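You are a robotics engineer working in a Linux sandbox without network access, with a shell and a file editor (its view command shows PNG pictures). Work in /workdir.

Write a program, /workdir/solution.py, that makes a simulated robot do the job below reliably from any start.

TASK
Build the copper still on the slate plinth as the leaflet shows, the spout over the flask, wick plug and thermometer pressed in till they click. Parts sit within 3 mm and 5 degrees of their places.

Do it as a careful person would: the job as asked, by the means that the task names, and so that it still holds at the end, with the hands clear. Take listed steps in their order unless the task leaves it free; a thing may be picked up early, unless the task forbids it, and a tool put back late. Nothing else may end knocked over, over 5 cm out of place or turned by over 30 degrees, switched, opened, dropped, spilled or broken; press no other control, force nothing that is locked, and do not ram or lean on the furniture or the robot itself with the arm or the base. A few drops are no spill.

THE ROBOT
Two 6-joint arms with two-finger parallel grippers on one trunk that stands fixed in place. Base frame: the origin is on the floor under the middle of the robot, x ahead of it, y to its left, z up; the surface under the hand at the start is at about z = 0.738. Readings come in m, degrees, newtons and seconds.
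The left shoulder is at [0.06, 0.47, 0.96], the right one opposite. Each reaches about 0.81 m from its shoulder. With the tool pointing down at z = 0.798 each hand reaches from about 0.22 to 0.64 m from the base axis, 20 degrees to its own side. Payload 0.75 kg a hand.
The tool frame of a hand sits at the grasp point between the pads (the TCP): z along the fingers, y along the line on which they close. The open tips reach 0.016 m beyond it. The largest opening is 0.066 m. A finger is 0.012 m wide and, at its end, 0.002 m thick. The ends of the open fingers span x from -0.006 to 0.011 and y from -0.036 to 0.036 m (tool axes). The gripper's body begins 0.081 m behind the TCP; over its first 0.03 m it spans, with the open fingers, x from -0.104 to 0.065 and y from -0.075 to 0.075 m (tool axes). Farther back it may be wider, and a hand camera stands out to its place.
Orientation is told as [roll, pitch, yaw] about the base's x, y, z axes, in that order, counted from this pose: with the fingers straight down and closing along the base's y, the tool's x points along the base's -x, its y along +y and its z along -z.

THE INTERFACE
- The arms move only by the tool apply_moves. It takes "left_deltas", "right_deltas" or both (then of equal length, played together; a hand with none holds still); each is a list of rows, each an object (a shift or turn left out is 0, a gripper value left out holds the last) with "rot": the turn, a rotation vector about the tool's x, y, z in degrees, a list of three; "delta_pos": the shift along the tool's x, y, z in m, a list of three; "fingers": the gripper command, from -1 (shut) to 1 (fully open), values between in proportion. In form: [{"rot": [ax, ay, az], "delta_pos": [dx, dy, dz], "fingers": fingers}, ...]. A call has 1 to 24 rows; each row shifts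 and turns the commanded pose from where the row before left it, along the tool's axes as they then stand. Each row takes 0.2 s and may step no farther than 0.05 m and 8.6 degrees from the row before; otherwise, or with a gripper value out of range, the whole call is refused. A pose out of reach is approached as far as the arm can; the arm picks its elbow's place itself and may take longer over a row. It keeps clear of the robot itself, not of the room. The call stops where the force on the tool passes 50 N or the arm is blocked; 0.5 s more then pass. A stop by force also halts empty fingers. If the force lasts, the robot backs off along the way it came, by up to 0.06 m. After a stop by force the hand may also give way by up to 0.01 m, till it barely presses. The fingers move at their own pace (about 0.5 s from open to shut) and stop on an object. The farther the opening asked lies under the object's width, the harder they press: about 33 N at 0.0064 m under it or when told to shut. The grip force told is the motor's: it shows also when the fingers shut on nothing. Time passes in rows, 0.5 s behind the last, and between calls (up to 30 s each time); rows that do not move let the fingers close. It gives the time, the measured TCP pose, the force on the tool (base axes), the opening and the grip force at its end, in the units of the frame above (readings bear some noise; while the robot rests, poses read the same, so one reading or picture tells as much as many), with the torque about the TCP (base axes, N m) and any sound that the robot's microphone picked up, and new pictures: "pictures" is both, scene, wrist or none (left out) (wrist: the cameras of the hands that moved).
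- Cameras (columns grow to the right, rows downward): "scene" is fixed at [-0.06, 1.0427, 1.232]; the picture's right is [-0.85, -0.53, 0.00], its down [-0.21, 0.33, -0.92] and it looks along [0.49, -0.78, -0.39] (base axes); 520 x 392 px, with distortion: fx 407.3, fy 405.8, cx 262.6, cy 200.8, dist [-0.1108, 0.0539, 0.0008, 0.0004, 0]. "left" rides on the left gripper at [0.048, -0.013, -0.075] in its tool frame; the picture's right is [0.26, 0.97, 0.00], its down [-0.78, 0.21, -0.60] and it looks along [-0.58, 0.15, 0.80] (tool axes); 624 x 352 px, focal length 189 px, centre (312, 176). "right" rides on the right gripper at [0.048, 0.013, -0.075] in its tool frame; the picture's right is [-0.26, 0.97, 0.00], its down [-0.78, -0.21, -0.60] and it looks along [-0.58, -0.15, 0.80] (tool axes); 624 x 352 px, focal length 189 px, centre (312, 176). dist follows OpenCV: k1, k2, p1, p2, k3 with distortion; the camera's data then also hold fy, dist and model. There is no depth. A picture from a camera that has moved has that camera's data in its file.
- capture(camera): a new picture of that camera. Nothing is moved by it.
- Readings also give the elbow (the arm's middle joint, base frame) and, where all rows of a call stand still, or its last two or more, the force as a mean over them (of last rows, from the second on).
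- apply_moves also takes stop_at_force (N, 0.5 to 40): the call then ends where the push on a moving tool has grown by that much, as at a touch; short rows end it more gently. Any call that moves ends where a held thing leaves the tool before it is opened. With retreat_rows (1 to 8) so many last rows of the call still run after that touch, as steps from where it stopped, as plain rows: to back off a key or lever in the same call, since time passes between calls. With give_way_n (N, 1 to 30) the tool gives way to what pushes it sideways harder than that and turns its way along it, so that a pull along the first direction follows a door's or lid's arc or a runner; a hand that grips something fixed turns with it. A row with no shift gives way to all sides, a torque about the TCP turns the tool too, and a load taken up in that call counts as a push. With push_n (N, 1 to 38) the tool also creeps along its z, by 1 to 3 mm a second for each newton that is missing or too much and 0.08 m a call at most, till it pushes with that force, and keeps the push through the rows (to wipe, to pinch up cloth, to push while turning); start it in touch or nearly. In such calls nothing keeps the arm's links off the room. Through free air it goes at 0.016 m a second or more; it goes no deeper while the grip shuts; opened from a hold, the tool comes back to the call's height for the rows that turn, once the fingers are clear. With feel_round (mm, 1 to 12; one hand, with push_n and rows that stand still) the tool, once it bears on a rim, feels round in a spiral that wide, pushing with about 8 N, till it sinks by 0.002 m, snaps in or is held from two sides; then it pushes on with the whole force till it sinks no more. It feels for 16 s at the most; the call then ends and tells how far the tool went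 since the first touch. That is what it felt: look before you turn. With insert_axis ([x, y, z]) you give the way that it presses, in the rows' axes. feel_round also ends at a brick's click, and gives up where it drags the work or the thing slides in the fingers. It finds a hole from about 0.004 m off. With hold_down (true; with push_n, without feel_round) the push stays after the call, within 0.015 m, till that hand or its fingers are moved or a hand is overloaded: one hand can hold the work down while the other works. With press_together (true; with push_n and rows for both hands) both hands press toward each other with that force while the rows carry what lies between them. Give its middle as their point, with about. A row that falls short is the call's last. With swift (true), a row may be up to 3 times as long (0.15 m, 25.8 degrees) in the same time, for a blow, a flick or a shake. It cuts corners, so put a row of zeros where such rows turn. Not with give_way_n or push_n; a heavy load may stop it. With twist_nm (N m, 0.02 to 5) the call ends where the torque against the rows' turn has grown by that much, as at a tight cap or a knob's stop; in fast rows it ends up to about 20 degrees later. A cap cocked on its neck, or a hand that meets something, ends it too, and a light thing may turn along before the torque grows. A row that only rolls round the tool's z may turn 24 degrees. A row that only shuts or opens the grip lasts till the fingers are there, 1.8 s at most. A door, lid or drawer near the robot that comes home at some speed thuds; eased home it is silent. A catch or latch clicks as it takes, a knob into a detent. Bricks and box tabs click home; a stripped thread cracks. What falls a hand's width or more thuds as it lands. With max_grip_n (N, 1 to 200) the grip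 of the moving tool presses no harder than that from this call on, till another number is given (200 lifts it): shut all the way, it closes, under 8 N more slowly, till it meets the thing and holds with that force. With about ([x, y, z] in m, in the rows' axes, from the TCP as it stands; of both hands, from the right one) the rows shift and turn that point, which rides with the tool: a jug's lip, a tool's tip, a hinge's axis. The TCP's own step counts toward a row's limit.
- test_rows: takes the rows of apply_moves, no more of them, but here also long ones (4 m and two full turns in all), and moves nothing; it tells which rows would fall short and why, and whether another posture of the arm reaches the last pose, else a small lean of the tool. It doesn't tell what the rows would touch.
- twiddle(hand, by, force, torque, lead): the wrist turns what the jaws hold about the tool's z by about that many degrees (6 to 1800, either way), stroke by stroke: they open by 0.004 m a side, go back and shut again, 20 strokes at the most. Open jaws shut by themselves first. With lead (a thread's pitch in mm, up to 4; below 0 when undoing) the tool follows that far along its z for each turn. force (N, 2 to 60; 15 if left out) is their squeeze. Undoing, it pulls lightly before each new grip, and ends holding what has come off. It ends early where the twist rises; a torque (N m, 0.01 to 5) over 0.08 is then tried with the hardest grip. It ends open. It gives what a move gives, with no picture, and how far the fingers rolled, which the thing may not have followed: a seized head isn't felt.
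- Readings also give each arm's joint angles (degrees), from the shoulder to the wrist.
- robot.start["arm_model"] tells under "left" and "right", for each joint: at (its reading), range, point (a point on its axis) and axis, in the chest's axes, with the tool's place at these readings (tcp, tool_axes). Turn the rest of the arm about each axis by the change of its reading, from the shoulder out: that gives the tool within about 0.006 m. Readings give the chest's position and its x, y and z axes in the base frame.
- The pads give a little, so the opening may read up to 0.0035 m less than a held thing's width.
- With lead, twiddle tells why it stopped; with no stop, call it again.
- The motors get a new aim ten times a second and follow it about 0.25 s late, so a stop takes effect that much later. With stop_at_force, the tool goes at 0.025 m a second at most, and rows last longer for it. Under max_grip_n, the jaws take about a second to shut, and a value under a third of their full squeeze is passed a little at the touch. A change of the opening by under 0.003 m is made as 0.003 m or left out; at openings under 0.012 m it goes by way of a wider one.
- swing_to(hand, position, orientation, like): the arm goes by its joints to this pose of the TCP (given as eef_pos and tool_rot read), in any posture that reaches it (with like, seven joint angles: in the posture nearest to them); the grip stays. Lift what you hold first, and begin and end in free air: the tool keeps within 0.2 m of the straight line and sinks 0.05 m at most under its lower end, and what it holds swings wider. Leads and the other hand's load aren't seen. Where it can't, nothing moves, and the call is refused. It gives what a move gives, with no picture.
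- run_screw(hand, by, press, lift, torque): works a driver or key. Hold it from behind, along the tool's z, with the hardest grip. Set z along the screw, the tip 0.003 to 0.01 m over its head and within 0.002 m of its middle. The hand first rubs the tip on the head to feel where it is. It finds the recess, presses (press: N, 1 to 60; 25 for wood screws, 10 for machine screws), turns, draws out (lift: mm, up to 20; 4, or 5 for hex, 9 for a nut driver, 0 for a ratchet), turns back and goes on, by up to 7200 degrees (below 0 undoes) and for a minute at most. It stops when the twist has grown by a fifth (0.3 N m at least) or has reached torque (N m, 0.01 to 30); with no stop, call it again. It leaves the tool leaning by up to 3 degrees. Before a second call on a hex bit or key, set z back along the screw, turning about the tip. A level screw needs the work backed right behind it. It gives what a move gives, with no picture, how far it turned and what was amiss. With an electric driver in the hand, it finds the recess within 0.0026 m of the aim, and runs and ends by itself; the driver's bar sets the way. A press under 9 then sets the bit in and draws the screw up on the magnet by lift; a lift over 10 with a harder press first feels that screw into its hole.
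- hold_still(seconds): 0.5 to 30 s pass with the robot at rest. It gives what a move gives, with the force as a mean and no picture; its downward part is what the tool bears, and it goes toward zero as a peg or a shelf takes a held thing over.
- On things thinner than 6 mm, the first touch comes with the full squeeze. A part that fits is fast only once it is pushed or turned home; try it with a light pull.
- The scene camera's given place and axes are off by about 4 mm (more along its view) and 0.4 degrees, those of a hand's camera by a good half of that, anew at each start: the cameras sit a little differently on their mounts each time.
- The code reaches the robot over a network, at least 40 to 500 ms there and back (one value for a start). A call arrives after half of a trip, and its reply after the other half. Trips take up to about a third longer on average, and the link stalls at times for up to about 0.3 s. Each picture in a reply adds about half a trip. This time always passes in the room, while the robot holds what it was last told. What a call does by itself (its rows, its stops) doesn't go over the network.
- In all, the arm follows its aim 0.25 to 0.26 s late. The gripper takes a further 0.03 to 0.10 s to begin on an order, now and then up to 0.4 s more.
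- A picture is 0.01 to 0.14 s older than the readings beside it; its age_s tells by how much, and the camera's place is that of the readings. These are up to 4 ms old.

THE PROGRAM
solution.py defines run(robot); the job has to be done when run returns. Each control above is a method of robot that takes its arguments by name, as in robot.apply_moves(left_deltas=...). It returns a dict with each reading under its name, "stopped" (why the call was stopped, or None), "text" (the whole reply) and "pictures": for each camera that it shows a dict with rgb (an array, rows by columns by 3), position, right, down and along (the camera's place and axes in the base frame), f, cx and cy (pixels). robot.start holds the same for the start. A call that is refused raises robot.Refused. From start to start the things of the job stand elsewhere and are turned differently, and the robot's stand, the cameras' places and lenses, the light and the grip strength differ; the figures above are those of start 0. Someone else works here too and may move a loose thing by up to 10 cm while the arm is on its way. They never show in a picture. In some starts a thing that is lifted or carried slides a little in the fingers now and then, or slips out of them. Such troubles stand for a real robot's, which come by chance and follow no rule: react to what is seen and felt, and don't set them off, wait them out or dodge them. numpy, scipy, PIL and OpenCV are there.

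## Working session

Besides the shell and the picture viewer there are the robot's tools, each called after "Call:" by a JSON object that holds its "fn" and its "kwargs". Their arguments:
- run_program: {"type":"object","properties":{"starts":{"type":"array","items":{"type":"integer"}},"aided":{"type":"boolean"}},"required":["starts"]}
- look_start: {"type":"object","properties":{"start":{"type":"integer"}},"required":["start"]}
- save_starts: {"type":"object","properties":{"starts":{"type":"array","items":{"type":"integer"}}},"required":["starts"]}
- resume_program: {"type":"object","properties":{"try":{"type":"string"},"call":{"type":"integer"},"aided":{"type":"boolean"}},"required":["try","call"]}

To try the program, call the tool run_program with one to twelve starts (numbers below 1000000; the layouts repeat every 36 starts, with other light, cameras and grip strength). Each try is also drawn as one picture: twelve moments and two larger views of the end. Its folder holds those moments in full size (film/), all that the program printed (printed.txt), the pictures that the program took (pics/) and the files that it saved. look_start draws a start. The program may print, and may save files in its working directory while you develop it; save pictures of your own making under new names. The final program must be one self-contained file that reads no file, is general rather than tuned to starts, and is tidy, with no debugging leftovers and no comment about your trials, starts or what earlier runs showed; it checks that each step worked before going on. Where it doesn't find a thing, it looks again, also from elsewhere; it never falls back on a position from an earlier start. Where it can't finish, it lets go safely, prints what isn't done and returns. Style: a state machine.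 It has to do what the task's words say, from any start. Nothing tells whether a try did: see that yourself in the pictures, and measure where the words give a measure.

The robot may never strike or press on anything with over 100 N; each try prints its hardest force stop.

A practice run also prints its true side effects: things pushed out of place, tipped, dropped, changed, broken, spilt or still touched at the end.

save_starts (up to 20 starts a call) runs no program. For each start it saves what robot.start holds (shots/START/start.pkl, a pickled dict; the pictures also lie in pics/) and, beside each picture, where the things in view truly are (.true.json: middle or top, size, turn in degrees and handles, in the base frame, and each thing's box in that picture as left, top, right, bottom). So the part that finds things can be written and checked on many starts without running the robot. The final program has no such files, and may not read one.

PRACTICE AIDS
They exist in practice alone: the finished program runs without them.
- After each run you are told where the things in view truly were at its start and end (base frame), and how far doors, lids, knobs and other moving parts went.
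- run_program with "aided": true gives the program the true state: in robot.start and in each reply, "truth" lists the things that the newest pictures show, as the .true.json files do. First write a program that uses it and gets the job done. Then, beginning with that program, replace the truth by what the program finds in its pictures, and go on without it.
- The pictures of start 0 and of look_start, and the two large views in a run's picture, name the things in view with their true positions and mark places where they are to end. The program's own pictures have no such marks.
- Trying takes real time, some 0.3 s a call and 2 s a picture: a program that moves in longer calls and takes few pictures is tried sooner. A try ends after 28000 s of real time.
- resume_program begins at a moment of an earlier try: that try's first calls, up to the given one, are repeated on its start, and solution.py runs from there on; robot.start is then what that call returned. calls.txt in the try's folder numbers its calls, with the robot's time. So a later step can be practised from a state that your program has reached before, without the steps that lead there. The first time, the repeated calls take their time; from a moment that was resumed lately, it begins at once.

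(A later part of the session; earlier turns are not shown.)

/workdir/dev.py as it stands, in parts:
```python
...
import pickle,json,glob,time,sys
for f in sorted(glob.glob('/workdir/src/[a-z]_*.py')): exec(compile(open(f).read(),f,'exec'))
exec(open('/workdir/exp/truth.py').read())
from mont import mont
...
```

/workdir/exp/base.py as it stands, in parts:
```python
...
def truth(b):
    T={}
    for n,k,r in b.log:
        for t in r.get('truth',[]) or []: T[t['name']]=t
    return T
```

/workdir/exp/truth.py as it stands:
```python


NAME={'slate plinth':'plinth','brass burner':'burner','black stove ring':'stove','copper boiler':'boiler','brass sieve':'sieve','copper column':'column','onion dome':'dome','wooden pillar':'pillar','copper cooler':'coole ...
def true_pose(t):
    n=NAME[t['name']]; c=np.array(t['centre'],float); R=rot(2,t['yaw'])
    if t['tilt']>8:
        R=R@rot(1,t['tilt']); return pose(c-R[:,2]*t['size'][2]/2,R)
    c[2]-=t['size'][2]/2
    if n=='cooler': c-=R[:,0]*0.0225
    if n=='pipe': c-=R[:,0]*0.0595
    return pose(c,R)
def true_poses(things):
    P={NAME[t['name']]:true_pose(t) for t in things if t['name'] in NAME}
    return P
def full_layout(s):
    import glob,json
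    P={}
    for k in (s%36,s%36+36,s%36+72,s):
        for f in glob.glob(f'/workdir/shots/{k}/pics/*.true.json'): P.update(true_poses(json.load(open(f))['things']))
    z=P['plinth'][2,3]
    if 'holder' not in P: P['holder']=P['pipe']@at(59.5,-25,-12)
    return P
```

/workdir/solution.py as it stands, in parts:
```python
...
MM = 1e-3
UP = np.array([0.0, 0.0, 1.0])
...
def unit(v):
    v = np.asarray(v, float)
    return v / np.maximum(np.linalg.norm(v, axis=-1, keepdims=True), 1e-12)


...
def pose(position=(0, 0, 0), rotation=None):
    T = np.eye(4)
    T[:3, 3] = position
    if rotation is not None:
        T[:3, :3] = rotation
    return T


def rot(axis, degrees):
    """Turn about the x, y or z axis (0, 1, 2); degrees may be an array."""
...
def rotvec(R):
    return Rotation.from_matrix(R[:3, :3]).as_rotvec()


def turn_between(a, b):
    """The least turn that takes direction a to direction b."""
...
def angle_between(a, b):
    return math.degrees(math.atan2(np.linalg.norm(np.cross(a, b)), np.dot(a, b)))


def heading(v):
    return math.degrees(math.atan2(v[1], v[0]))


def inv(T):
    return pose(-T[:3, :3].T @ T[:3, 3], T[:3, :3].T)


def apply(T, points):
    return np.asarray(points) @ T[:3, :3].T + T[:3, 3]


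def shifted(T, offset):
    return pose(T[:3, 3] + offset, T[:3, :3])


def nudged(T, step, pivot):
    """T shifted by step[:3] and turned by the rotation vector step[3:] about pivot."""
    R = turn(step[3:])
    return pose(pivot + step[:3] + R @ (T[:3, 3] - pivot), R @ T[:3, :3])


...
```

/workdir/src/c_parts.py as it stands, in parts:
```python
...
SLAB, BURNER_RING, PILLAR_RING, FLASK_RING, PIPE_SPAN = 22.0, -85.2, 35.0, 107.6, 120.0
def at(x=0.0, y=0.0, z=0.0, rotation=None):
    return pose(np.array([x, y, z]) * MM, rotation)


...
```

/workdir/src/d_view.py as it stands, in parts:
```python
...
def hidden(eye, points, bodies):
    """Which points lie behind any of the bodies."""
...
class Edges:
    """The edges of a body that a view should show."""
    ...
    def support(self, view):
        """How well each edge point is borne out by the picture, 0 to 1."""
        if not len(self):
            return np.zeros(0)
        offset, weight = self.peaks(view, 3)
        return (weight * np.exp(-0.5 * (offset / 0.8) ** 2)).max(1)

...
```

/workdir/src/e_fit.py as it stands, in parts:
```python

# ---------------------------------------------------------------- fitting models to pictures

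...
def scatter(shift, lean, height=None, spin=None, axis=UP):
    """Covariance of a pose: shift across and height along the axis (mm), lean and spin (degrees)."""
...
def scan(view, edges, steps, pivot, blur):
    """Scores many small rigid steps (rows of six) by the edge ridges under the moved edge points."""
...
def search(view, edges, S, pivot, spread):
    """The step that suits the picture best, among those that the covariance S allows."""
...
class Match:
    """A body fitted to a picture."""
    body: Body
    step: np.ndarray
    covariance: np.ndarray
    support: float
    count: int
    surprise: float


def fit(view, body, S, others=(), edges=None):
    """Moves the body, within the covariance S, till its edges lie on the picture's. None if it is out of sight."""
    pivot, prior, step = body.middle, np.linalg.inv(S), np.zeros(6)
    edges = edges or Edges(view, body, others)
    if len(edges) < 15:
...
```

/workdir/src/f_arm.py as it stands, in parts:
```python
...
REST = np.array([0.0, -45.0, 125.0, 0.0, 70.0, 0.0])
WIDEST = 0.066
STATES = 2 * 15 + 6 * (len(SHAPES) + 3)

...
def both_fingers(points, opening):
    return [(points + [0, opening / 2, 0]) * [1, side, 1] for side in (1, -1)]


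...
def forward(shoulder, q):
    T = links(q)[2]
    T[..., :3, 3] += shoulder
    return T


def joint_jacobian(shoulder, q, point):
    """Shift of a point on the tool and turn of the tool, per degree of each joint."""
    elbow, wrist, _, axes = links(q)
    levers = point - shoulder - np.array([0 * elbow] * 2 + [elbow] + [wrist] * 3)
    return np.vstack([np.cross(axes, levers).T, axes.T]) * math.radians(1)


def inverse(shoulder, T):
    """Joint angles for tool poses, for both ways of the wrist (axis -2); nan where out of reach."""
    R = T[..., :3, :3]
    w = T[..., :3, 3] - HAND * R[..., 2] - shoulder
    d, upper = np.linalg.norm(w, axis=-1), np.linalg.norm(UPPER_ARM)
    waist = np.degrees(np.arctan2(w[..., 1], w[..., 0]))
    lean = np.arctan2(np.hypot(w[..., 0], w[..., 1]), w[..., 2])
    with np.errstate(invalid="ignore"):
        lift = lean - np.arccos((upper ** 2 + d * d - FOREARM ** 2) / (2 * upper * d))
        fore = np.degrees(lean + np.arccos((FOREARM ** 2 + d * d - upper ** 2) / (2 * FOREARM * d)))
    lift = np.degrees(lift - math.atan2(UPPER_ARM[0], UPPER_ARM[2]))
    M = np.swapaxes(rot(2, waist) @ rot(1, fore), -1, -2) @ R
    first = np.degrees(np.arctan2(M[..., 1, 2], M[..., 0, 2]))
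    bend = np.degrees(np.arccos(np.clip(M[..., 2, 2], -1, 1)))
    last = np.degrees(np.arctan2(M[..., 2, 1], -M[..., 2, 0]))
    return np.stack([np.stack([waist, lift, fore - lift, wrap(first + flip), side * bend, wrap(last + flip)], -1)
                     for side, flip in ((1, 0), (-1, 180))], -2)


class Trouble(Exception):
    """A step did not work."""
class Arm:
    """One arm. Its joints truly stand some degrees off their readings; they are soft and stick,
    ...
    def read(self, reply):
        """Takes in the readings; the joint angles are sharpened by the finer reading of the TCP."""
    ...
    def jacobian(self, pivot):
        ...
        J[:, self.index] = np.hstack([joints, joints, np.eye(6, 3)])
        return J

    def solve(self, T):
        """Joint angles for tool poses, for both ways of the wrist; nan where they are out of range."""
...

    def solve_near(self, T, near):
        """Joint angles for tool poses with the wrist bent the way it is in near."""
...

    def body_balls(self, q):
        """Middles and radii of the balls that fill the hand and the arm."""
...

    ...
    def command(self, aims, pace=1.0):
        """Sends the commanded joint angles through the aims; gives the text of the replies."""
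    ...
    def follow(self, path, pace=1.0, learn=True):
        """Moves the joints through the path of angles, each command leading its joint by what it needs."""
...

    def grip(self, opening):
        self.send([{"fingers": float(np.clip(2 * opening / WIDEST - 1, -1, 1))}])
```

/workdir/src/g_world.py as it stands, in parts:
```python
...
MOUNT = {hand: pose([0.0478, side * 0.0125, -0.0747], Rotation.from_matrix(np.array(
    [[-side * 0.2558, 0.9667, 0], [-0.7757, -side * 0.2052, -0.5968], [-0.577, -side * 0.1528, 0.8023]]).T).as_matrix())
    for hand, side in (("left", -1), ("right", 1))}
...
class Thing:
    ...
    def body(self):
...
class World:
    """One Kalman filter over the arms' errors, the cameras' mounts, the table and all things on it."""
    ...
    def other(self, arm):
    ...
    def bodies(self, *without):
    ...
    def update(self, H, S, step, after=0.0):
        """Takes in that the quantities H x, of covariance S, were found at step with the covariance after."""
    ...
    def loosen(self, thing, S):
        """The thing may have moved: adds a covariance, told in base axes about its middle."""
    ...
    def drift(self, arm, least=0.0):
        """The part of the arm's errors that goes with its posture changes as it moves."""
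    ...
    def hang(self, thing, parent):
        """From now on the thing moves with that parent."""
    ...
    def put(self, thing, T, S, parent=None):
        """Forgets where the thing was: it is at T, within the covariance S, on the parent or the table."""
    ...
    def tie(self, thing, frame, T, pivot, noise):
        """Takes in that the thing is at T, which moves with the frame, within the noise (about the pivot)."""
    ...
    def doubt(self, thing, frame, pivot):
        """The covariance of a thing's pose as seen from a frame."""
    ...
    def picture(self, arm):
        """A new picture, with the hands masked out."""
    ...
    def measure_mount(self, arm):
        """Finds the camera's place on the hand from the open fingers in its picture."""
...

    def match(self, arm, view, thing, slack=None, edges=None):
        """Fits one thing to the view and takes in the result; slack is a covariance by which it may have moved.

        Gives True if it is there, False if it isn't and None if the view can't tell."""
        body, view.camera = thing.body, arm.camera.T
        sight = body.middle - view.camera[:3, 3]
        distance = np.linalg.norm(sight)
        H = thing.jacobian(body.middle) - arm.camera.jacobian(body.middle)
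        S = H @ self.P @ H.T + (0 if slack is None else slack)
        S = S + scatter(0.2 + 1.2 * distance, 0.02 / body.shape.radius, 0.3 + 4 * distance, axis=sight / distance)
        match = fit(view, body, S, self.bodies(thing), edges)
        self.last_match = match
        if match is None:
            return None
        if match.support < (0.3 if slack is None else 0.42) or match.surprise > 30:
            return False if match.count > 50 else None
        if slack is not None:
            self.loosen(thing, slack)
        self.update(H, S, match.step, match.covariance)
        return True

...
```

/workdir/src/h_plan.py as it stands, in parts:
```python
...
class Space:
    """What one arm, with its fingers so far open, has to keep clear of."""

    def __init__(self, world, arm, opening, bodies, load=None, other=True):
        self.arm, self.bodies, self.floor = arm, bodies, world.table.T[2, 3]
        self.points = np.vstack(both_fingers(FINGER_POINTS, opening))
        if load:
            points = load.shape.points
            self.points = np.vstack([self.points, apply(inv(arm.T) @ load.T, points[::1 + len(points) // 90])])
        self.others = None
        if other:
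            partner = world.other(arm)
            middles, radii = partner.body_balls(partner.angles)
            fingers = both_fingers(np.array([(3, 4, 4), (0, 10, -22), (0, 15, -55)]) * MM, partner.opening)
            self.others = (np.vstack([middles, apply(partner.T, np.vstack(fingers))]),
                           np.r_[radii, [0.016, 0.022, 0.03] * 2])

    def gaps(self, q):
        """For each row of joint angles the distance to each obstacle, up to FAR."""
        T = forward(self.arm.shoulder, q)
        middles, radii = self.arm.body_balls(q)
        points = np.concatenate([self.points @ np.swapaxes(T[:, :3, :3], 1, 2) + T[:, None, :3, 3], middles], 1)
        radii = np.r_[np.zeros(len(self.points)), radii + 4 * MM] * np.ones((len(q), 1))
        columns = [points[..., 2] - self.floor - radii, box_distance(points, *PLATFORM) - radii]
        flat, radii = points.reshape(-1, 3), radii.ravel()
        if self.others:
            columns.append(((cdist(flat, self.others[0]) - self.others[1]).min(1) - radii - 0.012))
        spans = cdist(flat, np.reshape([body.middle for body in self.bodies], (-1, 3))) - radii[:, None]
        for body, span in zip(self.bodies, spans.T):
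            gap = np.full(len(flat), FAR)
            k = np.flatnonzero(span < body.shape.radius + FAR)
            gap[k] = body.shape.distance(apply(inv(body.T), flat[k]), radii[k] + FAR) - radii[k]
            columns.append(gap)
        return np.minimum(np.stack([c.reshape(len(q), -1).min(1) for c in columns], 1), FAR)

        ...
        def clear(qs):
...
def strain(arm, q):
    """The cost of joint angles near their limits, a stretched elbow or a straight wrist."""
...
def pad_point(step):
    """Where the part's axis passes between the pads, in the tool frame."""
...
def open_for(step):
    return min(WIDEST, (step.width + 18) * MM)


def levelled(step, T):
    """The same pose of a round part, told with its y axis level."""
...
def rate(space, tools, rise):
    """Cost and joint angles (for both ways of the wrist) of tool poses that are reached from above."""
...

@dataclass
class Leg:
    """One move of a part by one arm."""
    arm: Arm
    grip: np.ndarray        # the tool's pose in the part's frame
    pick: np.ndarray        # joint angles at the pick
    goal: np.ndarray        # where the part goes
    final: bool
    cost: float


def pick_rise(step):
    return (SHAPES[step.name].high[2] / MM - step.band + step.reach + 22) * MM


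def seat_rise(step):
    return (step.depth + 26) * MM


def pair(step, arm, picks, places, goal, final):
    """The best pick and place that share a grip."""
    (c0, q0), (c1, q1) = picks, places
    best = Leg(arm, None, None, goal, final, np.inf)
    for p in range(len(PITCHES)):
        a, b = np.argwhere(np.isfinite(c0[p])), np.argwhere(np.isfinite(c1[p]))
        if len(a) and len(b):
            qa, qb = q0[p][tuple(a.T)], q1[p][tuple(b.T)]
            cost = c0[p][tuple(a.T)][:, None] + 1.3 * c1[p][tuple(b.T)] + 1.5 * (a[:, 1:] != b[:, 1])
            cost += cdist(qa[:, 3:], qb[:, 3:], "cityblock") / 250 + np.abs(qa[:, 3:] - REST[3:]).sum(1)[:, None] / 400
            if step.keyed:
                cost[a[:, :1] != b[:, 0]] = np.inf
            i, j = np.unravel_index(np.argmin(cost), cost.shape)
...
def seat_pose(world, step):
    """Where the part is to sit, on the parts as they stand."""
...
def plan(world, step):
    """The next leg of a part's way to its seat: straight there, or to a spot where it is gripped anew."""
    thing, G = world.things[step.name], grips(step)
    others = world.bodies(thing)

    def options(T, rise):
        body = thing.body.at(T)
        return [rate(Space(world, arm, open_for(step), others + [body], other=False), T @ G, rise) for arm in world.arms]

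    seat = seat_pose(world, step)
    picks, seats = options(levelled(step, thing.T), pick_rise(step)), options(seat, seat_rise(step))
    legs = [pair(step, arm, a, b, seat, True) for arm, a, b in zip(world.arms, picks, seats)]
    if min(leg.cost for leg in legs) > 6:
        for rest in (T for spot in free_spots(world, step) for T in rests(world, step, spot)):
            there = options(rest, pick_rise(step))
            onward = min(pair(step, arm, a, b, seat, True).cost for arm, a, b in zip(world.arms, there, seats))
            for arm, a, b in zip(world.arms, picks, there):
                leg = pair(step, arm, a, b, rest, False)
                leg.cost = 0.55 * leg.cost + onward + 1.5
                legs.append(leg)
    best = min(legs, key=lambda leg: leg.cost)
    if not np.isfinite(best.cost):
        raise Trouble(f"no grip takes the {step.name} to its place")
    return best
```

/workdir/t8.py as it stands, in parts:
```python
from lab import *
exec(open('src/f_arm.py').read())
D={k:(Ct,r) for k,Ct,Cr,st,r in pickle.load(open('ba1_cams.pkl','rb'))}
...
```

```bash
cd /workdir && python - <<'EOF'
import re
s=open('src/c_parts.py').read()
a=s.index('@dataclass\nclass Step')
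s=s[:a]+'''@dataclass
class Step:
    """One step of the leaflet: where a part goes and how it is held."""
    name: str
    base: str               # the part that it sits on
    seat: np.ndarray        # its pose on that part
    depth: float            # how far it goes down into its seat
    over: float             # how far it goes down past other parts before that
    width: float            # its width where it is gripped
    band: float             # the height at which it is gripped
    reach: float            # how far the finger tips go past that place
    keyed: bool = False     # its turn about the upright matters
    clicks: bool = False


STEPS = [
    Step("burner", "plinth", at(BURNER_RING, 0, SLAB), 5, 0, 42, 14, 5),
    Step("flask", "plinth", at(FLASK_RING, 0, SLAB), 5, 0, 23, 54, 9),
    Step("pillar", "plinth", at(PILLAR_RING, 0, SLAB), 5, 0, 52, 76, 12),
    Step("wick", "burner", at(z=20), 8, 0, 19, 14, 4, clicks=True),
    Step("stove", "plinth", at(BURNER_RING, 0, SLAB), 5, 41, 60, 51, 12),
    Step("boiler", "stove", at(z=52), 6, 0, 52, 71, 8),
    Step("sieve", "boiler", at(z=60), 20, 0, 12, 29, 8),
    Step("column", "boiler", at(z=70.4), 9.6, 15, 52, 38, 14),
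    Step("dome", "column", at(z=41.8), 8, 0, 18, 58, 6),
    Step("cooler", "pillar", at(z=74), 8, 0, 60, 66, 14, keyed=True),
    Step("coil", "cooler", at(z=12.8), 70, 0, 18, 86, 8),
    Step("pipe", "dome", at(z=10), 12, 0, 18, 76, 6, keyed=True),
    Step("thermometer", "pipe", at(z=68.1), 14, 0, 32, 20.5, 9, clicks=True),
]
'''
open('src/c_parts.py','w').write(s)

s=open('src/g_world.py').read()
a=s.index('    def match(self, arm')
s=s[:a]+'''    def match(self, arm, view, thing, slack=None):
        """Fits one thing to the view and takes in the result; slack is a covariance by which it may have moved.

        Gives True if it is there, False if it isn't and None if the view can't tell."""
        body, view.camera = thing.body, arm.camera.T
        others, sight = self.bodies(thing), body.middle - view.camera[:3, 3]
        distance, edges = np.linalg.norm(sight), Edges(view, body, others)
        H = thing.jacobian(body.middle) - arm.camera.jacobian(body.middle)
        S = H @ self.P @ H.T + scatter(0.2 + 1.2 * distance, 0.02 / body.shape.radius, 0.3 + 4 * distance,
                                       axis=sight / distance)
        match = fit(view, body, S, others, edges)
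        if match and slack is not None and match.merit < 0.7:
            moved = fit(view, body, S + slack, others, edges)
            if moved and moved.merit > max(match.merit + 0.1, 0.35):
                match, S = moved, S + slack
                self.loosen(thing, slack)
        self.note(thing, match)
        if match is None or match.merit < 0.27:
            return False if match and match.count > 50 else None
        self.update(H, S, match.step, match.covariance)
        return True

    def note(self, thing, match):
        pass

    def look(self, arm, slack=None):
        """Takes a picture and fits all known things to it; gives the view and what it told of each."""
        view, seen, slack = self.picture(arm), {}, dict(slack or {})
        for each in self.arms:
            if each.load:
                self.loosen(each.load, scatter(0.2, 0.25))
                slack[each.load] = scatter(3, 1, 0.2, 6, axis=each.T[:3, 1])
        shown = [(len(Edges(view, t.body, self.bodies(t), cell=4)), t) for t in self.things.values() if t.known]
        for count, thing in sorted(shown, key=lambda pair: -pair[0]):
            if count >= 12:
                seen[thing] = self.match(arm, view, thing, slack.get(thing))
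        view.camera = arm.camera.T
        return view, seen

    # Taking and leaving things.

    def take(self, arm, thing, pad):
        """The fingers have shut on the thing: it lies square between the pads at that point and rides along."""
        self.drift(arm, 0.03)
        self.hang(thing, arm)
        arm.load, thing.built, across = thing, False, arm.T[:3, 1]
        self.loosen(thing, scatter(0.4, 1.5, 2.0, 0.7, axis=across))
        T = thing.T
        axis, pad = T[:3, 2], apply(arm.T, pad)
        point = T[:3, 3] + axis * ((pad - T[:3, 3]) @ axis)
        squared = turn_between(axis, axis - across * (axis @ across))
        T = nudged(T, np.r_[across * ((pad - point) @ across), rotvec(squared)], point)
        noise = scatter(100, 0, 0.3, axis=across) + scatter(0, 100, 0, 0.5, axis=unit(np.cross(across, axis)))
        self.tie(thing, arm, T, point, noise)

    def leave(self, arm, parent):
        """The fingers have opened: the load stays on the parent."""
        self.drift(arm, 0.03)
        self.hang(arm.load, parent)
        arm.load = None
'''
open('src/g_world.py','w').write(s)

s=open('src/e_fit.py').read()
s=s.replace('''    surprise: float

''','''    surprise: float

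    @property
    def merit(self):
        return self.support - 0.006 * max(self.surprise - 6, 0)

''')
open('src/e_fit.py','w').write(s)

s=open('src/h_plan.py').read()
s=s.replace('''    def __init__(self, world, arm, opening, bodies, load=None, other=True):''','''    def __init__(self, world, arm, opening, bodies, load=None, partner_at=()):''')
a=s.index('        self.others = None'); b=s.index('    def gaps')
s=s[:a]+'''        partner, self.partner = world.other(arm), np.zeros((0, 4))
        fingers = np.vstack(both_fingers(np.array([(3, 4, 4), (0, 10, -22), (0, 15, -55)]) * MM, partner.opening))
        for q in partner_at:
            self.partner = np.vstack([self.partner, np.column_stack(partner.body_balls(q)),
                                      np.c_[apply(forward(partner.shoulder, q), fingers), [0.016, 0.022, 0.03] * 2]])

'''+s[b:]
s=s.replace('''        if self.others:
            columns.append(((cdist(flat, self.others[0]) - self.others[1]).min(1) - radii - 0.012))
''','''        if len(self.partner):
            columns.append((cdist(flat, self.partner[:, :3]) - self.partner[:, 3]).min(1) - radii - 0.012)
''')
s=s.replace(", other=False)",")")
s=s.replace('''    return min(WIDEST, (step.width + 18) * MM)''','''    return min(WIDEST, (step.width + (11 if step.name == "wick" else 16)) * MM)''')
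s=s.replace('''    return (step.depth + 26) * MM''','''    return max((step.depth + step.over + 26) * MM, pick_rise(step))''')
s=s.replace('''    best = min(legs, key=lambda leg: leg.cost)
''','''    best = min(legs, key=lambda leg: leg.cost)
''').replace('''        raise Trouble(f"no grip takes the {step.name} to its place")
    return best''','''        raise Trouble(f"no grip takes the {step.name} to its place")
    best.grip = inv(thing.T) @ levelled(step, thing.T) @ best.grip
    return best


def plan_carry(world, step, arm, goal, rise):
    """The turn about its axis with which the held part is best put at the goal, and the joint angles there."""
    thing = arm.load
    hold = inv(thing.local)
    spins = [0.0] if step.keyed else np.arange(0, 360, 7.5) + 90 - heading(hold[:3, 1])
    spins = np.array([pose(rotation=rot(2, a)) for a in spins])
    space = Space(world, arm, open_for(step), world.bodies(thing))
    cost, q = rate(space, goal @ spins @ hold, rise)
    cost = cost + np.abs(q - arm.angles)[..., 3:].sum(-1) / 300 + 1.2 * (q[..., 4] * arm.angles[4] < 0)
    i, j = np.unravel_index(np.argmin(np.nan_to_num(cost, nan=np.inf)), cost.shape)
    if not np.isfinite(cost[i, j]):
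        raise Trouble(f"the {step.name} can't be set down as it is held")
    return spins[i], q[i, j]


def viewpoints(world, arm, space, point, beside=None):
    """Joint angles from which the arm's camera sees a point, best first; beside is a direction to look across."""
    d, high, around, roll = (a.ravel() for a in np.meshgrid(
        [0.15, 0.18, 0.22, 0.27, 0.33, 0.4, 0.48], [10, 22, 35, 50, 65], np.arange(0, 360, 18), [0, -35, 35, 140, 220]))
    R = rot(2, around) @ rot(1, 90 + high) @ rot(2, 90 + roll)
    cameras = np.tile(np.eye(4), (len(d), 1, 1))
    cameras[:, :3, :3], cameras[:, :3, 3] = R @ rot(0, -12), point - d[:, None] * R[:, :, 2]
    q = arm.solve(cameras @ inv(arm.camera.local))
    cost = d / 0.07 + ((high - 25) / 30) ** 2
    if beside is not None:
        cost += 1.2 * (R[:, :2, 2] @ unit(beside[:2])) ** 2
    cost = cost[:, None] + strain(arm, q) + np.abs(q[..., 3:] - REST[3:]).sum(-1) / 150 + 2.0 * (q[..., 4] < 0)
    order = np.argsort(np.nan_to_num(cost, nan=np.inf).ravel())[:np.isfinite(cost).sum()]
    for start in range(0, min(len(order), 800), 80):
        batch = order[start:start + 80]
        for k in batch[space.gaps(q.reshape(-1, 6)[batch]).min(1) > 0.024]:
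            yield q.reshape(-1, 6)[k], cameras[k // 2, :3, 3]''')
open('src/h_plan.py','w').write(s)

s=open('src/f_arm.py').read()
s=s.replace('''    def grip(self, opening):''','''    def push(self, force, point, anchor):
        """Presses down harder by so many newtons at a point, and steers the tool back over the anchor pose."""
        J = joint_jacobian(self.shoulder, self.angles, point)
        miss = self.miss(anchor, point) * [1, 1, 0, 1, 1, 1]
        weighted = J * np.repeat([1, 0.15], 3)[:, None]
        back = np.linalg.solve(weighted.T @ weighted + 2e-7 * np.eye(6), weighted.T @ (miss * np.repeat([1, 0.15], 3)))
        return self.command([self.aim - force * J[2] / math.radians(1) / STIFFNESS + 0.7 * back], pace=0.4)

    def grip(self, opening):''')
s=s.replace("WIDEST = 0.066\n","STIFFNESS = np.array([1.0, 1.6, 1.6, 0.4, 0.6, 0.3])        # N m per degree\nWIDEST = 0.066\n")
open('src/f_arm.py','w').write(s)
EOF
cat > src/j_job.py <<'EOF'


# ---------------------------------------------------------------- the job

SURVEY = [(0.27, 0.43, 0), (0.43, 0.41, 12), (0.45, 0.22, 18), (0.28, 0.22, 0), (0.29, 0.02, 12), (0.45, 0.04, 36)]


class Job:
    """The state machine. Each state is a method that gives the next one."""

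    def __init__(self, robot):
        self.world = World(robot)
        self.step = self.leg = self.spin = None
        self.attempts = {step.name: 0 for step in STEPS}

    def run(self, state):
        while state:
            try:
                state = state()
            except Trouble as trouble:
                print("trouble:", trouble)
                state = self.recover

    @property
    def part(self):
        return self.world.things[self.step.name]

    # Getting about.

    def space(self, arm, *partner_at):
        world = self.world
        return Space(world, arm, arm.opening, world.bodies(arm.load), arm.load, [world.other(arm).angles, *partner_at])

    def go(self, arm, angles):
        arm.travel(self.space(arm).route(angles))

    def park(self, arm):
        if np.abs(arm.angles - REST).max() > 8:
            self.go(arm, REST)

    def watch(self, arm, point, partner_goal):
        """Takes the arm to where its camera shows the point; False if there is no such place."""
        world, partner = self.world, self.world.other(arm)
        space = self.space(arm, partner_goal)
        screens = [b for b in space.bodies if b.shape.distance(apply(inv(b.T), point[None]), 1.0)[0] > 0.035]
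        middles, radii = space.partner[:, :3], space.partner[:, 3]
        for tried, (q, eye) in enumerate(viewpoints(world, arm, space, point, point - partner.camera.T[:3, 3])):
            sight = np.linspace(eye, point, 20)[:17]
            aside = unit(np.cross(UP, point - eye)) * 0.015
            if tried > 150 or hidden(eye, point + np.array([-aside, 0 * aside, aside]), screens).any():
                continue
            if (cdist(sight, middles) - radii).min() > 0.004:
                try:
                    route = space.route(q)
                except Trouble:
                    continue
                arm.travel(route)
                return True
        return False

    # The states.

    def survey(self):
        """Measures the cameras' mounts and looks over the table."""
        world = self.world
        for arm in world.arms:
            arm.grip(WIDEST)
            world.measure_mount(arm)
            arm.follow([REST])
        return self.choose

    def choose(self):
        """Picks the next step of the leaflet and plans the part's way."""
        self.step = next((step for step in STEPS if not self.world.things[step.name].built), None)
        if self.step is None:
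            return self.finish
        self.attempts[self.step.name] += 1
        if self.attempts[self.step.name] > 6:
            return self.finish
        self.leg = plan(self.world, self.step)
        return self.approach

    def approach(self):
        """Goes over the part and sees that it is still there."""
        world, part, arm = self.world, self.part, self.leg.arm
        self.park(world.other(arm))
        arm.grip(open_for(self.step))
        planned = part.body.middle
        self.go(arm, arm.solve_near(shifted(part.T @ self.leg.grip, pick_rise(self.step) * UP), self.leg.pick))
        if not world.look(arm, {part: scatter(8, 1, 0.3, 10)})[1].get(part):
            raise Trouble(f"the {part.name} is not where it was")
        return self.grasp if np.linalg.norm(part.body.middle - planned) < 0.008 else self.choose

    def grasp(self):
        """Brings the open fingers down round the part and shuts them."""
        world, step, part, arm = self.world, self.step, self.part, self.leg.arm
        pad, near = pad_point(step), (pick_rise(step) - 0.016) * UP
        arm.line(shifted(part.T @ self.leg.grip, near))
        world.look(arm)
        arm.settle(shifted(part.T @ self.leg.grip, near), pad, 0.8, 2.0, 1.2)
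        arm.line(shifted(part.T @ self.leg.grip, 0.002 * UP), pace=0.3)
        arm.settle(part.T @ self.leg.grip, pad, 1.0, 0.9, 1.0)
        arm.grip(0.0)
        if not -5.5 < arm.opening / MM - step.width < 2.5:
            raise Trouble(f"the fingers missed the {part.name}")
        world.take(arm, part, pad)
        return self.lift

    def lift(self):
        """Lifts the part and sees how it sits in the fingers."""
        arm = self.leg.arm
        arm.line(shifted(arm.T, pick_rise(self.step) * UP))
        self.world.look(arm)
        return self.carry

    def goal(self, gap=0.0):
        """The tool's pose that holds the part so many mm over its goal."""
        T = seat_pose(self.world, self.step) if self.leg.final else self.leg.goal
        return shifted(T @ self.spin @ inv(self.part.local), gap * MM * UP)

    def carry(self):
        """Takes the part over its goal."""
        step, leg, arm = self.step, self.leg, self.leg.arm
        goal, rise = (seat_pose(self.world, step), seat_rise(step)) if leg.final else (leg.goal, pick_rise(step))
        self.spin, leg.place = plan_carry(self.world, step, arm, goal, rise)
        self.go(arm, arm.solve_near(self.goal(rise / MM), leg.place))
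        self.world.look(arm)
        return self.align if leg.final else self.set_down

    def foot(self):
        """The point of the held part that has to meet its seat, in the tool frame."""
        return apply(self.part.local, [0, 0, 0.042 if self.step.name == "pipe" else 0])

    def align(self):
        """Lines the part up just over its seat, with both cameras."""
        world, step, arm = self.world, self.step, self.leg.arm
        helper = world.other(arm)
        rim = apply(self.goal(step.depth + 3), self.foot())
        eyes = [arm, helper] if self.watch(helper, rim, self.leg.place) else [arm]
        if helper in eyes:
            world.look(helper)
        for gap in [step.depth + step.over + 10] + [step.depth + 12] * (step.over > 10) + [step.depth + 3.5]:
            arm.line(self.goal(gap + 1), pace=0.3)
            arm.settle(self.goal(gap), self.foot(), 1.0)
            for eye in eyes:
                world.look(eye)
        for _ in range(3):
            before = arm.T
            arm.settle(self.goal(step.depth + 2.5), self.foot(), 0.5, 1.2, 0.3 if step.name == "pipe" else 0.7)
            if np.linalg.norm(arm.miss(before, apply(arm.T, self.foot()))[:3]) < 2 * MM:
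                break
            for eye in eyes:
                world.look(eye)
        return self.insert

    def lower(self):
        """Lowers the held part till it bears on something; gives how far over its goal it then is (mm)."""
        arm, blocked = self.leg.arm, 0
        height = -arm.miss(self.goal(), apply(arm.T, self.foot()))[2] / MM
        while blocked < 2 and height > -9:
            down = min(max(height + 3, 4), 9) + 1.5 * blocked
            arm.line(self.goal(height - down), pace=0.15, learn=False)
            before, height = height, -arm.miss(self.goal(), apply(arm.T, self.foot()))[2] / MM
            blocked = blocked + 1 if before - height < 0.4 * down else 0
        return height

    def insert(self):
        """Lowers the part into its seat."""
        step, arm = self.step, self.leg.arm
        height = self.lower()
        if height > (0.8 if step.clicks else 0.55) * step.depth:
            self.attempts[step.name] += 1
            if self.attempts[step.name] > 6:
                raise Trouble(f"the {step.name} does not go in")
            arm.line(self.goal(step.depth + step.over + 14))
            return self.align
        return self.press if step.clicks else self.release

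    def press(self):
        """Presses the held part down till it clicks."""
        arm = self.leg.arm
        anchor, relaxed, start = arm.T, arm.aim - arm.q, arm.wrench[2]
        for _ in range(16):
            if "click" in arm.push(3.0, apply(arm.T, self.foot()), anchor) or arm.wrench[2] - start > 38:
                break
        arm.command([arm.q + relaxed], pace=0.4)
        return self.release

    def set_down(self):
        """Puts the part on the table, to grip it anew."""
        arm = self.leg.arm
        arm.line(self.goal(6), pace=0.3)
        arm.settle(self.goal(4), self.foot(), 2.0)
        self.lower()
        return self.release

    def release(self):
        """Lets go, draws the fingers up and sees where the part sits."""
        world, step, part, arm = self.world, self.step, self.part, self.leg.arm
        arm.command([arm.q + arm.lead.mean(0)], pace=0.3)
        arm.grip(open_for(step))
        world.leave(arm, world.things[step.base] if self.leg.final else world.table)
        world.loosen(part, scatter(0.8, 1.5, 1.0, 0.5))
        arm.line(shifted(arm.T, pick_rise(step) * UP), pace=0.3)
        return self.check

    def check(self):
        """Sees that the part sits as it should."""
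        world, step, part, arm = self.world, self.step, self.part, self.leg.arm
        world.look(arm, {part: scatter(4, 5)})
        if not self.leg.final:
            return self.choose
        if np.abs(world.other(arm).angles - REST).max() > 8:
            world.look(world.other(arm), {part: scatter(4, 5)})
        seat = seat_pose(world, step)
        off = (part.T[:3, 3] - seat[:3, 3]) / MM
        part.built = np.linalg.norm(off) < 3.5 and angle_between(part.T[:3, 2], UP) < 4
        self.park(world.other(arm))
        return self.choose

    def recover(self):
        return None

    def finish(self):
        """Takes the hands clear and tells what is left undone."""
        for arm in self.world.arms:
            self.park(arm)
        missing = [step.name for step in STEPS if not self.world.things[step.name].built]
        print("Not done: " + ", ".join(missing) if missing else "The still is built.")
        return None


def run(robot):
    job = Job(robot)
    job.run(job.survey)
EOF
sed -i 's/^    cost: float$/    cost: float\n    place: np.ndarray = None/' src/h_plan.py
cat > exp/devrun.py <<'EOF'


# ======================= development wrapper
import pickle, time, os, json, traceback
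np.set_printoptions(precision=1, suppress=True, linewidth=170)
DEV=dict(aided=True, resume=None, stop=None)
#DEVOPTS

def overlay(view, bodies, k=2):
    im=cv2.resize((255*(view.rgb[:,:,::-1]/255.)**.75).astype(np.uint8),None,fx=k,fy=k,interpolation=cv2.INTER_CUBIC)
    for b in bodies:
        e=Edges(view,b,[o for o in bodies if o is not b]); s=e.support(view)
        for (x,y),q in zip((e.uv+.5)*k-.5,s): cv2.circle(im,(int(round(x)),int(round(y))),0,(255,255,0) if q>.4 else (255,0,255),-1)
    return im[::-1,::-1].copy()

class Logged:
    def __init__(s, robot):
        s.r=robot; s.start=robot.start; s.Refused=robot.Refused; s.log=[]; s.n=0; s.truth={}; s.fresh={}; s.pic=None; s.t=0
        s.see(robot.start)
    def see(s,r):
        if r.get('truth'):
            s.fresh=true_poses(r['truth']); s.truth.update(s.fresh); s.raw=r['truth']
    def __getattr__(s, name):
        if name.startswith('__'): raise AttributeError(name)
        def f(**k):
            try: r=getattr(s.r,name)(**k)
            except s.Refused as e: print('  REFUSED',name,str(e)[:300]); raise
            s.n+=1; s.t=r.get('time_s',s.t)
            if name=='capture': s.see(r); s.pic=r['pictures'][k['camera']]
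            if r.get('stopped') or 'out of reach' in r['text']: print('  STOPPED',s.n,r.get('stopped'),[l for l in r['text'].split('\n') if 'reach' in l])
            snd=[l for l in r['text'].split('\n') if 'sound' in l.lower() or 'heard' in l.lower() or 'click' in l.lower() or 'thud' in l.lower()]
            if snd: print('  SOUND',s.n,snd)
            s.log.append((s.n,name,k,{a:b for a,b in r.items() if a!='pictures'})); return r
        return f

LOOKS=[]; NOTES=[]
def _note(self,thing,m): NOTES.append((thing.name,None if m is None else (round(m.support,2),m.count,round(m.surprise))))
World.note=_note
_look=World.look
def look(self,arm,slack=None):
    NOTES.clear(); t0=time.process_time(); view,seen=_look(self,arm,slack); R=self.robot; t1=time.process_time()
    LOOKS.append(dict(n=R.n,hand=arm.hand,pic=R.pic,camera=view.camera,clear=(view.clear>0),bodies={b.name:b.T for b in self.bodies()},truth=dict(R.fresh),raw=getattr(R,'raw',None),state=STATE[0],q=[a.q for a in self.arms],opening=[a.opening for a in self.arms],tools=[a.T for a in self.arms]))
    LOOKS[-1]['clear']=np.packbits(LOOKS[-1]['clear'])
    j=JOB[0]; focus=[j.step.name,j.step.base] if j.step else []
    o=' '.join(f'{n[:4]}{m}' for n,m in NOTES if n in focus or (m and m[0]<.3 and m[1]>50))
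    if j.step and j.step.name in R.fresh:
        ref='plinth' if STATE[0] in('approach','grasp','lift') else j.step.base
        if ref in R.truth:
            e=(j.part.T[:3,3]-self.things[ref].T[:3,3])-(R.truth[j.step.name][:3,3]-R.truth[ref][:3,3]); o+=f' | err vs {ref[:4]} {e*1e3}'
        o+=f" tilt {angle_between(j.part.T[:3,2],UP):.1f}/{[t['tilt'] for t in R.raw if NAME.get(t['name'])==j.step.name]}"
    print(f'   look {R.n} {arm.hand[0]} {t1-t0:.1f}s',o.replace(', ',','))
    return view,seen
World.look=look
_settle=Arm.settle
def settle(self,goal,point,*a):
    n=self.robot.n; r=_settle(self,goal,point,*a); m=self.miss(goal,apply(self.T,point)); print(f'   settle {self.robot.n-n}x',m[:3]*1e3,np.degrees(m[3:])); return r
Arm.settle=settle
_line=Arm.line
def line(self,goal,pace=.5,learn=True):
    _line(self,goal,pace,learn)
    if not learn: m=self.miss(goal,self.T[:3,3]); print(f'   line {self.robot.n} miss',m[:3]*1e3,np.degrees(m[3:]),'lead',self.aim-self.q,'F',self.wrench[:3])
Arm.line=line
_push=Arm.push
def push(self,force,point,anchor):
    r=_push(self,force,point,anchor); m=self.miss(anchor,point); tau=-joint_jacobian(self.shoulder,self.angles,self.T[:3,3]).T@self.wrench/math.radians(1)
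    print(f'   push {self.robot.n}',m[:3]*1e3,np.degrees(m[3:]),'lead',self.aim-self.q,'tau',tau,'F',self.wrench[:3]); return r
Arm.push=push
_lower=Job.lower
def lower(self):
    h=_lower(self); print(f'   lowered to {h:.1f}'); return h
Job.lower=lower
_travel=Arm.travel
def travel(self,route):
    _travel(self,route); print(f'   travel {self.hand[0]} {len(route)} ->',np.round(self.angles),'off',self.angles-route[-1])
Arm.travel=travel
STATE=['']; JOB=[None]

def aided_survey(self):
    world=self.world; R=world.robot
    for arm in world.arms:
        arm.grip(WIDEST); print('mount',world.measure_mount(arm),(arm.camera.local-MOUNT[arm.hand])[:3,3]*1e3); arm.follow([REST])
    P=full_layout(DEV_START()); P.update(R.truth); z=R.truth['plinth'][2,3] if 'plinth' in R.truth else P['plinth'][2,3]
    world.table.local[2,3]=z; world.P[world.table.index,world.table.index]=scatter(0,0,height=1)
    def sync():
        for n,T in R.truth.items():
            if not world.things[n].known:
                T=T.copy()
                if T[2,2]>.9 and n!='pipe': T[2,3]=world.table.T[2,3]
                world.put(world.things[n],T,scatter(1,.15,.3,1) if T[2,2]>.9 else scatter(1,6,1))
    sync()
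    for arm in world.arms:
        s=1 if arm.hand=='left' else -1
        for x,y,p in SURVEY[::-1]:
            g=np.array([x,s*y,.965]); arm.follow([arm.solve_near(pose(g,rot(2,heading(g-arm.shoulder))@rot(1,180-p)),REST)])
            view=world.picture(arm); sync(); pl=world.things['plinth']
            if pl.known and np.sqrt(np.trace(world.doubt(pl,arm.camera,pl.body.middle)[:3,:3]))>.008:
                bs=world.bodies(); Es=[Edges(view,b,[o for o in bs if o is not b],cell=4) for b in bs]; E=Es[0]
                E.points=np.vstack([e.points for e in Es]); E.normal=np.vstack([e.normal for e in Es]); piv=arm.T[:3,3]
                H=-arm.camera.jacobian(piv); S=H@world.P@H.T+scatter(1,.1)
                st=max((search(view,E,S,piv,20) for _ in range(3)),key=lambda st:scan(view,E,st[None],piv,1.2)[0]); world.update(H,S+scatter(2,.4),st)
            world.look(arm)
        arm.follow([REST]); print(arm.hand,'errors',arm.errors[:12],arm.errors[12:]*1e3)
    print('unknown',[n for n,t in world.things.items() if not t.known])
    return self.choose
def DEV_START():
    return int(os.getcwd().split('start')[-1]) if 'start' in os.getcwd() else 0

def run(robot):
    R=Logged(robot)
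    if DEV['resume']:
        job,name,R.truth=pickle.load(open(DEV['resume'],'rb')); job.world.robot=R
        for a in job.world.arms: a.robot=R
        R.n=int(DEV['resume'].split('ck_')[1].split('_')[0])
    else: job=Job(R); name='survey'
    JOB[0]=job
    if DEV['aided']: Job.survey=aided_survey
    os.makedirs('ck',exist_ok=True); t0=time.time()
    try:
        state=getattr(job,name)
        while state:
            name=state.__name__.replace('aided_',''); STATE[0]=name
            print(f"{name} {job.step.name if job.step else ''} call {R.n} t={R.t:.0f} real={time.time()-t0:.0f}"+(f' {job.leg.arm.hand} final={job.leg.final} cost={job.leg.cost:.1f} q={np.round(job.leg.pick)}' if name=='approach' else ''))
            job.world.robot=None
            for a in job.world.arms: a.robot=None
            try: pickle.dump((job,name,R.truth),open(f'ck/ck_{R.n}_{name}.pkl','wb'))
            except Exception as e: print('no ck',e)
            job.world.robot=R
            for a in job.world.arms: a.robot=R
            if DEV['stop'] and job.step and (job.step.name,name)==tuple(DEV['stop']): break
            try: state=state()
            except Trouble as t: print('TROUBLE',t); state=job.recover
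    except Exception: print(traceback.format_exc())
    finally:
        pickle.dump(R.log,open('log.pkl','wb')); pickle.dump(LOOKS,open('looks.pkl','wb'))
EOF
cat > build.py <<'EOF'
import sys,glob
src=''.join(open(f).read() for f in sorted(glob.glob('/workdir/src/[a-z]_*.py')))
if sys.argv[1]!='final':
    src+=open('/workdir/exp/truth.py').read()+open('/workdir/exp/devrun.py').read().replace('#DEVOPTS','\n'.join(sys.argv[2:]))
open('/workdir/solution.py','w').write(src)
EOF
python build.py dev "DEV['stop']=('stove','choose')" && python t12.py 18 0 && cat > t14.py <<'EOF'
import os;print(os.getcwd())
EOF
grep -n "" runs/012_start30/calls.txt | head -5
```

```text
18 burn:R-15(2) flas:R0(1) pill:R0(1) wick:R46(6) stov:L12(3) boil:L12(2) siev:R12(1) colu:L24(2) dome:L-30(2) cool:R-15(4) coil:R0(1) pipe:R24(2) ther:R24(2) 4s
0 burn:L0(1) flas:R12(1) pill:L24(1) wick:R-100(9)L46(5) stov:L0(2) boil:L0(1) siev:L0(1) colu:L0(1) dome:L0(1) cool:L0(3) coil:R-45(3) pipe:R70(8) ther:R-45(10)L70(4) 5s
1:1 2.2 s apply_moves
2:2 4.9 s apply_moves
3:3 7.3 s apply_moves
4:4 8.4 s apply_moves
5:5 9.2 s apply_moves
```

```bash
cd /workdir && python - <<'EOF'
s=open('exp/devrun.py').read()
s=s.replace("P=full_layout(DEV_START()); P.update(R.truth); z=R.truth['plinth'][2,3] if 'plinth' in R.truth else P['plinth'][2,3]","z=np.median([T[2,3] for n,T in R.truth.items() if T[2,2]>.9 and n!='pipe'])")
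s=s[:s.index('def DEV_START')]+s[s.index('def run(robot):\n    R=Logged'):]
open('exp/devrun.py','w').write(s)
EOF
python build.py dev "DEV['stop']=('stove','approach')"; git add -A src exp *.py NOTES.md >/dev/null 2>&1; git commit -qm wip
```

```text
bash: git: command not found
```

Call:
{"fn": "run_program", "kwargs": {"starts": [18], "aided": true}}

```text
start 18: the program ran to its end; ended at 499 s after 402 calls; force stops 0; side effects: none; picture: runs/013_start18/film.png
truly, at the start (base frame, m): slate plinth middle [0.422, -0.092, 0.762], turned -90.0 degrees; brass burner middle [0.268, -0.19, 0.762], turned 80.0 degrees; black stove ring middle [0.444, 0.13, 0.777], turned -102.0 degrees; copper boiler middle [0.287, 0.166, 0.788], turned -172.0 degrees; brass sieve middle [0.245, 0.052, 0.766], turned -7.0 degrees; copper column middle [0.482, 0.218, 0.773], turned -177.0 degrees; onion dome middle [0.245, 0.344, 0.78], turned -85.0 degrees; wooden pillar middle [0.276, -0.289, 0.789], turned -145.0 degrees; copper cooler middle [0.262, -0.467, 0.79], turned 63.0 degrees; cooling coil middle [0.301, -0.026, 0.795], turned -105.0 degrees; receiving flask middle [0.393, -0.525, 0.779], turned -120.0 degrees; swan neck pipe middle [0.432, -0.377, 0.801], turned -90.0 degrees; wick plug middle [0.517, -0.262, 0.758], turned -90.0 degrees; round thermometer middle [0.549, -0.167, 0.762], turned 174.0 degrees; knurled spindle middle [0.372, 0.438, 0.799], turned -90.0 degrees; leaflet middle [0.643, 0.286, 0.881], turned -84.0 degrees
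truly, at the end (base frame, m): slate plinth middle [0.422, -0.092, 0.762], turned -89.0 degrees; brass burner middle [0.421, -0.007, 0.782], turned 25.0 degrees; black stove ring middle [0.444, 0.13, 0.777], turned -102.0 degrees; copper boiler middle [0.287, 0.166, 0.788], turned -172.0 degrees; brass sieve middle [0.245, 0.052, 0.766], turned -7.0 degrees; copper column middle [0.482, 0.218, 0.773], turned -177.0 degrees; onion dome middle [0.245, 0.344, 0.78], turned -85.0 degrees; wooden pillar middle [0.423, -0.127, 0.809], turned -144.0 degrees; copper cooler middle [0.262, -0.467, 0.79], turned 63.0 degrees; cooling coil middle [0.237, -0.1, 0.795], turned -105.0 degrees; receiving flask middle [0.425, -0.199, 0.799], turned -66.0 degrees; swan neck pipe middle [0.432, -0.377, 0.801], turned -90.0 degrees; wick plug middle [0.419, -0.008, 0.801], turned 170.0 degrees; round thermometer middle [0.549, -0.167, 0.762], turned 174.0 degrees; knurled spindle middle [0.372, 0.438, 0.799], turned -90.0 degrees; brass spacer middle [0.372, 0.513, 0.779], turned -90.0 degrees
17,3) leaf(np.float64(0.2),84,7) | err vs burn [ -0.3   0.1 -25.4] tilt 0.9/[172]
   settle 9x [ 0.7  1.3 -0.2] [ 0.3 -0.1  0.2]
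   look 378 r 0.2s burn(np.float64(0.85),74,2) wick(np.float64(0.58),35,0) | err vs burn [ -0.7  -0.3 -25. ] tilt 0.4/[172]
   look 379 l 0.2s coil(np.float64(0.14),148,1) burn(np.float64(0.55),115,2) leaf(np.float64(0.2),85,7) | err vs burn [ -0.6  -0.3 -25.1] tilt 0.4/[172]
   settle 9x [ 0.5 -0.1 -0.5] [-0.   0.2 -0. ]
insert wick call 388 t=479 real=394
no ck Can't pickle <class '<run_path>.Job'>: import of module '<run_path>' failed
   line 389 miss [-0.5 -0.3 -4.2] [-0.3  0.1 -0.1] lead [-0.1 -0.   0.9  0.1 -0.7  0.3] F [-1.3 -1.3  1.4]
   line 390 miss [-0.5 -0.3 -6.2] [-0.2  0.1 -0.2] lead [-0.   0.2  1.  -0.  -0.9  0.6] F [-3.7 -4.9  4.8]
   line 391 miss [-0.7 -0.6 -7.8] [-0.2  0.2 -0.2] lead [-0.   0.3  1.1  0.  -1.   0.7] F [-2.9 -2.8  7.1]
   lowered to 3.3
press wick call 391 t=483 real=397
no ck Can't pickle <class '<run_path>.Job'>: import of module '<run_path>' failed
   push 392 [-0.  -0.1  0.3] [0.  0.2 0. ] lead [-0.1  1.3  1.6  1.  -1.   0.5] tau [ 0.   9.   2.8  1.2 -1.8  0.1] F [-5.2 -6.9 18.2]
   push 393 [-0.1 -0.2  0.5] [ 0.2  0.1 -0. ] lead [-0.1  2.2  2.4  1.8 -1.1  0.5] tau [ 0.2 13.   4.5  1.9 -2.2  0.2] F [-6.2 -8.9 25.6]
   push 394 [-0.2 -0.2  0.7] [ 0.2  0.1 -0.1] lead [-0.2  3.2  3.1  2.7 -1.2  0.6] tau [-0.1 19.1  8.8  3.1 -1.2  0.2] F [-3.5 -4.3 35. ]
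   push 395 [-0.4 -0.4  1.1] [ 0.2  0.1 -0.2] lead [-0.2  4.2  3.8  3.5 -1.3  0.8] tau [-1.  27.7 14.9  4.6  0.   0.2] F [-0.1  3.2 48.5]
release wick call 396 t=489 real=404
no ck Can't pickle <class '<run_path>.Job'>: import of module '<run_path>' failed
check wick call 399 t=494 real=409
no ck Can't pickle <class '<run_path>.Job'>: import of module '<run_path>' failed
   look 400 r 0.2s burn(np.float64(0.63),120,2) wick(np.float64(0.5),57,2) | err vs burn [  0.9  -0.8 -19.5] tilt 3.6/[180]
   look 401 l 0.2s coil(np.float64(0.15),147,5) leaf(np.float64(0.2),85,7) burn(np.float64(0.46),118,3) wick(np.float64(0.33),47,7) | err vs burn [  0.5  -0.2 -25.2] tilt 2.7/[180]
   travel l 1 -> [  1. -45. 125.  -0.  69.   1.] off [ 0.6 -0.2  0.4 -0.  -1.2  0.8]
choose wick call 402 t=499 real=413
no ck Can't pickle <class '<run_path>.Job'>: import of module '<run_path>' failed
approach stove call 402 t=499 real=413 left final=True cost=2.5 q=[-41.  36.  88.  -2.  43.   5.]
no ck Can't pickle <class '<run_path>.Job'>: import of module '<run_path>' failed
```

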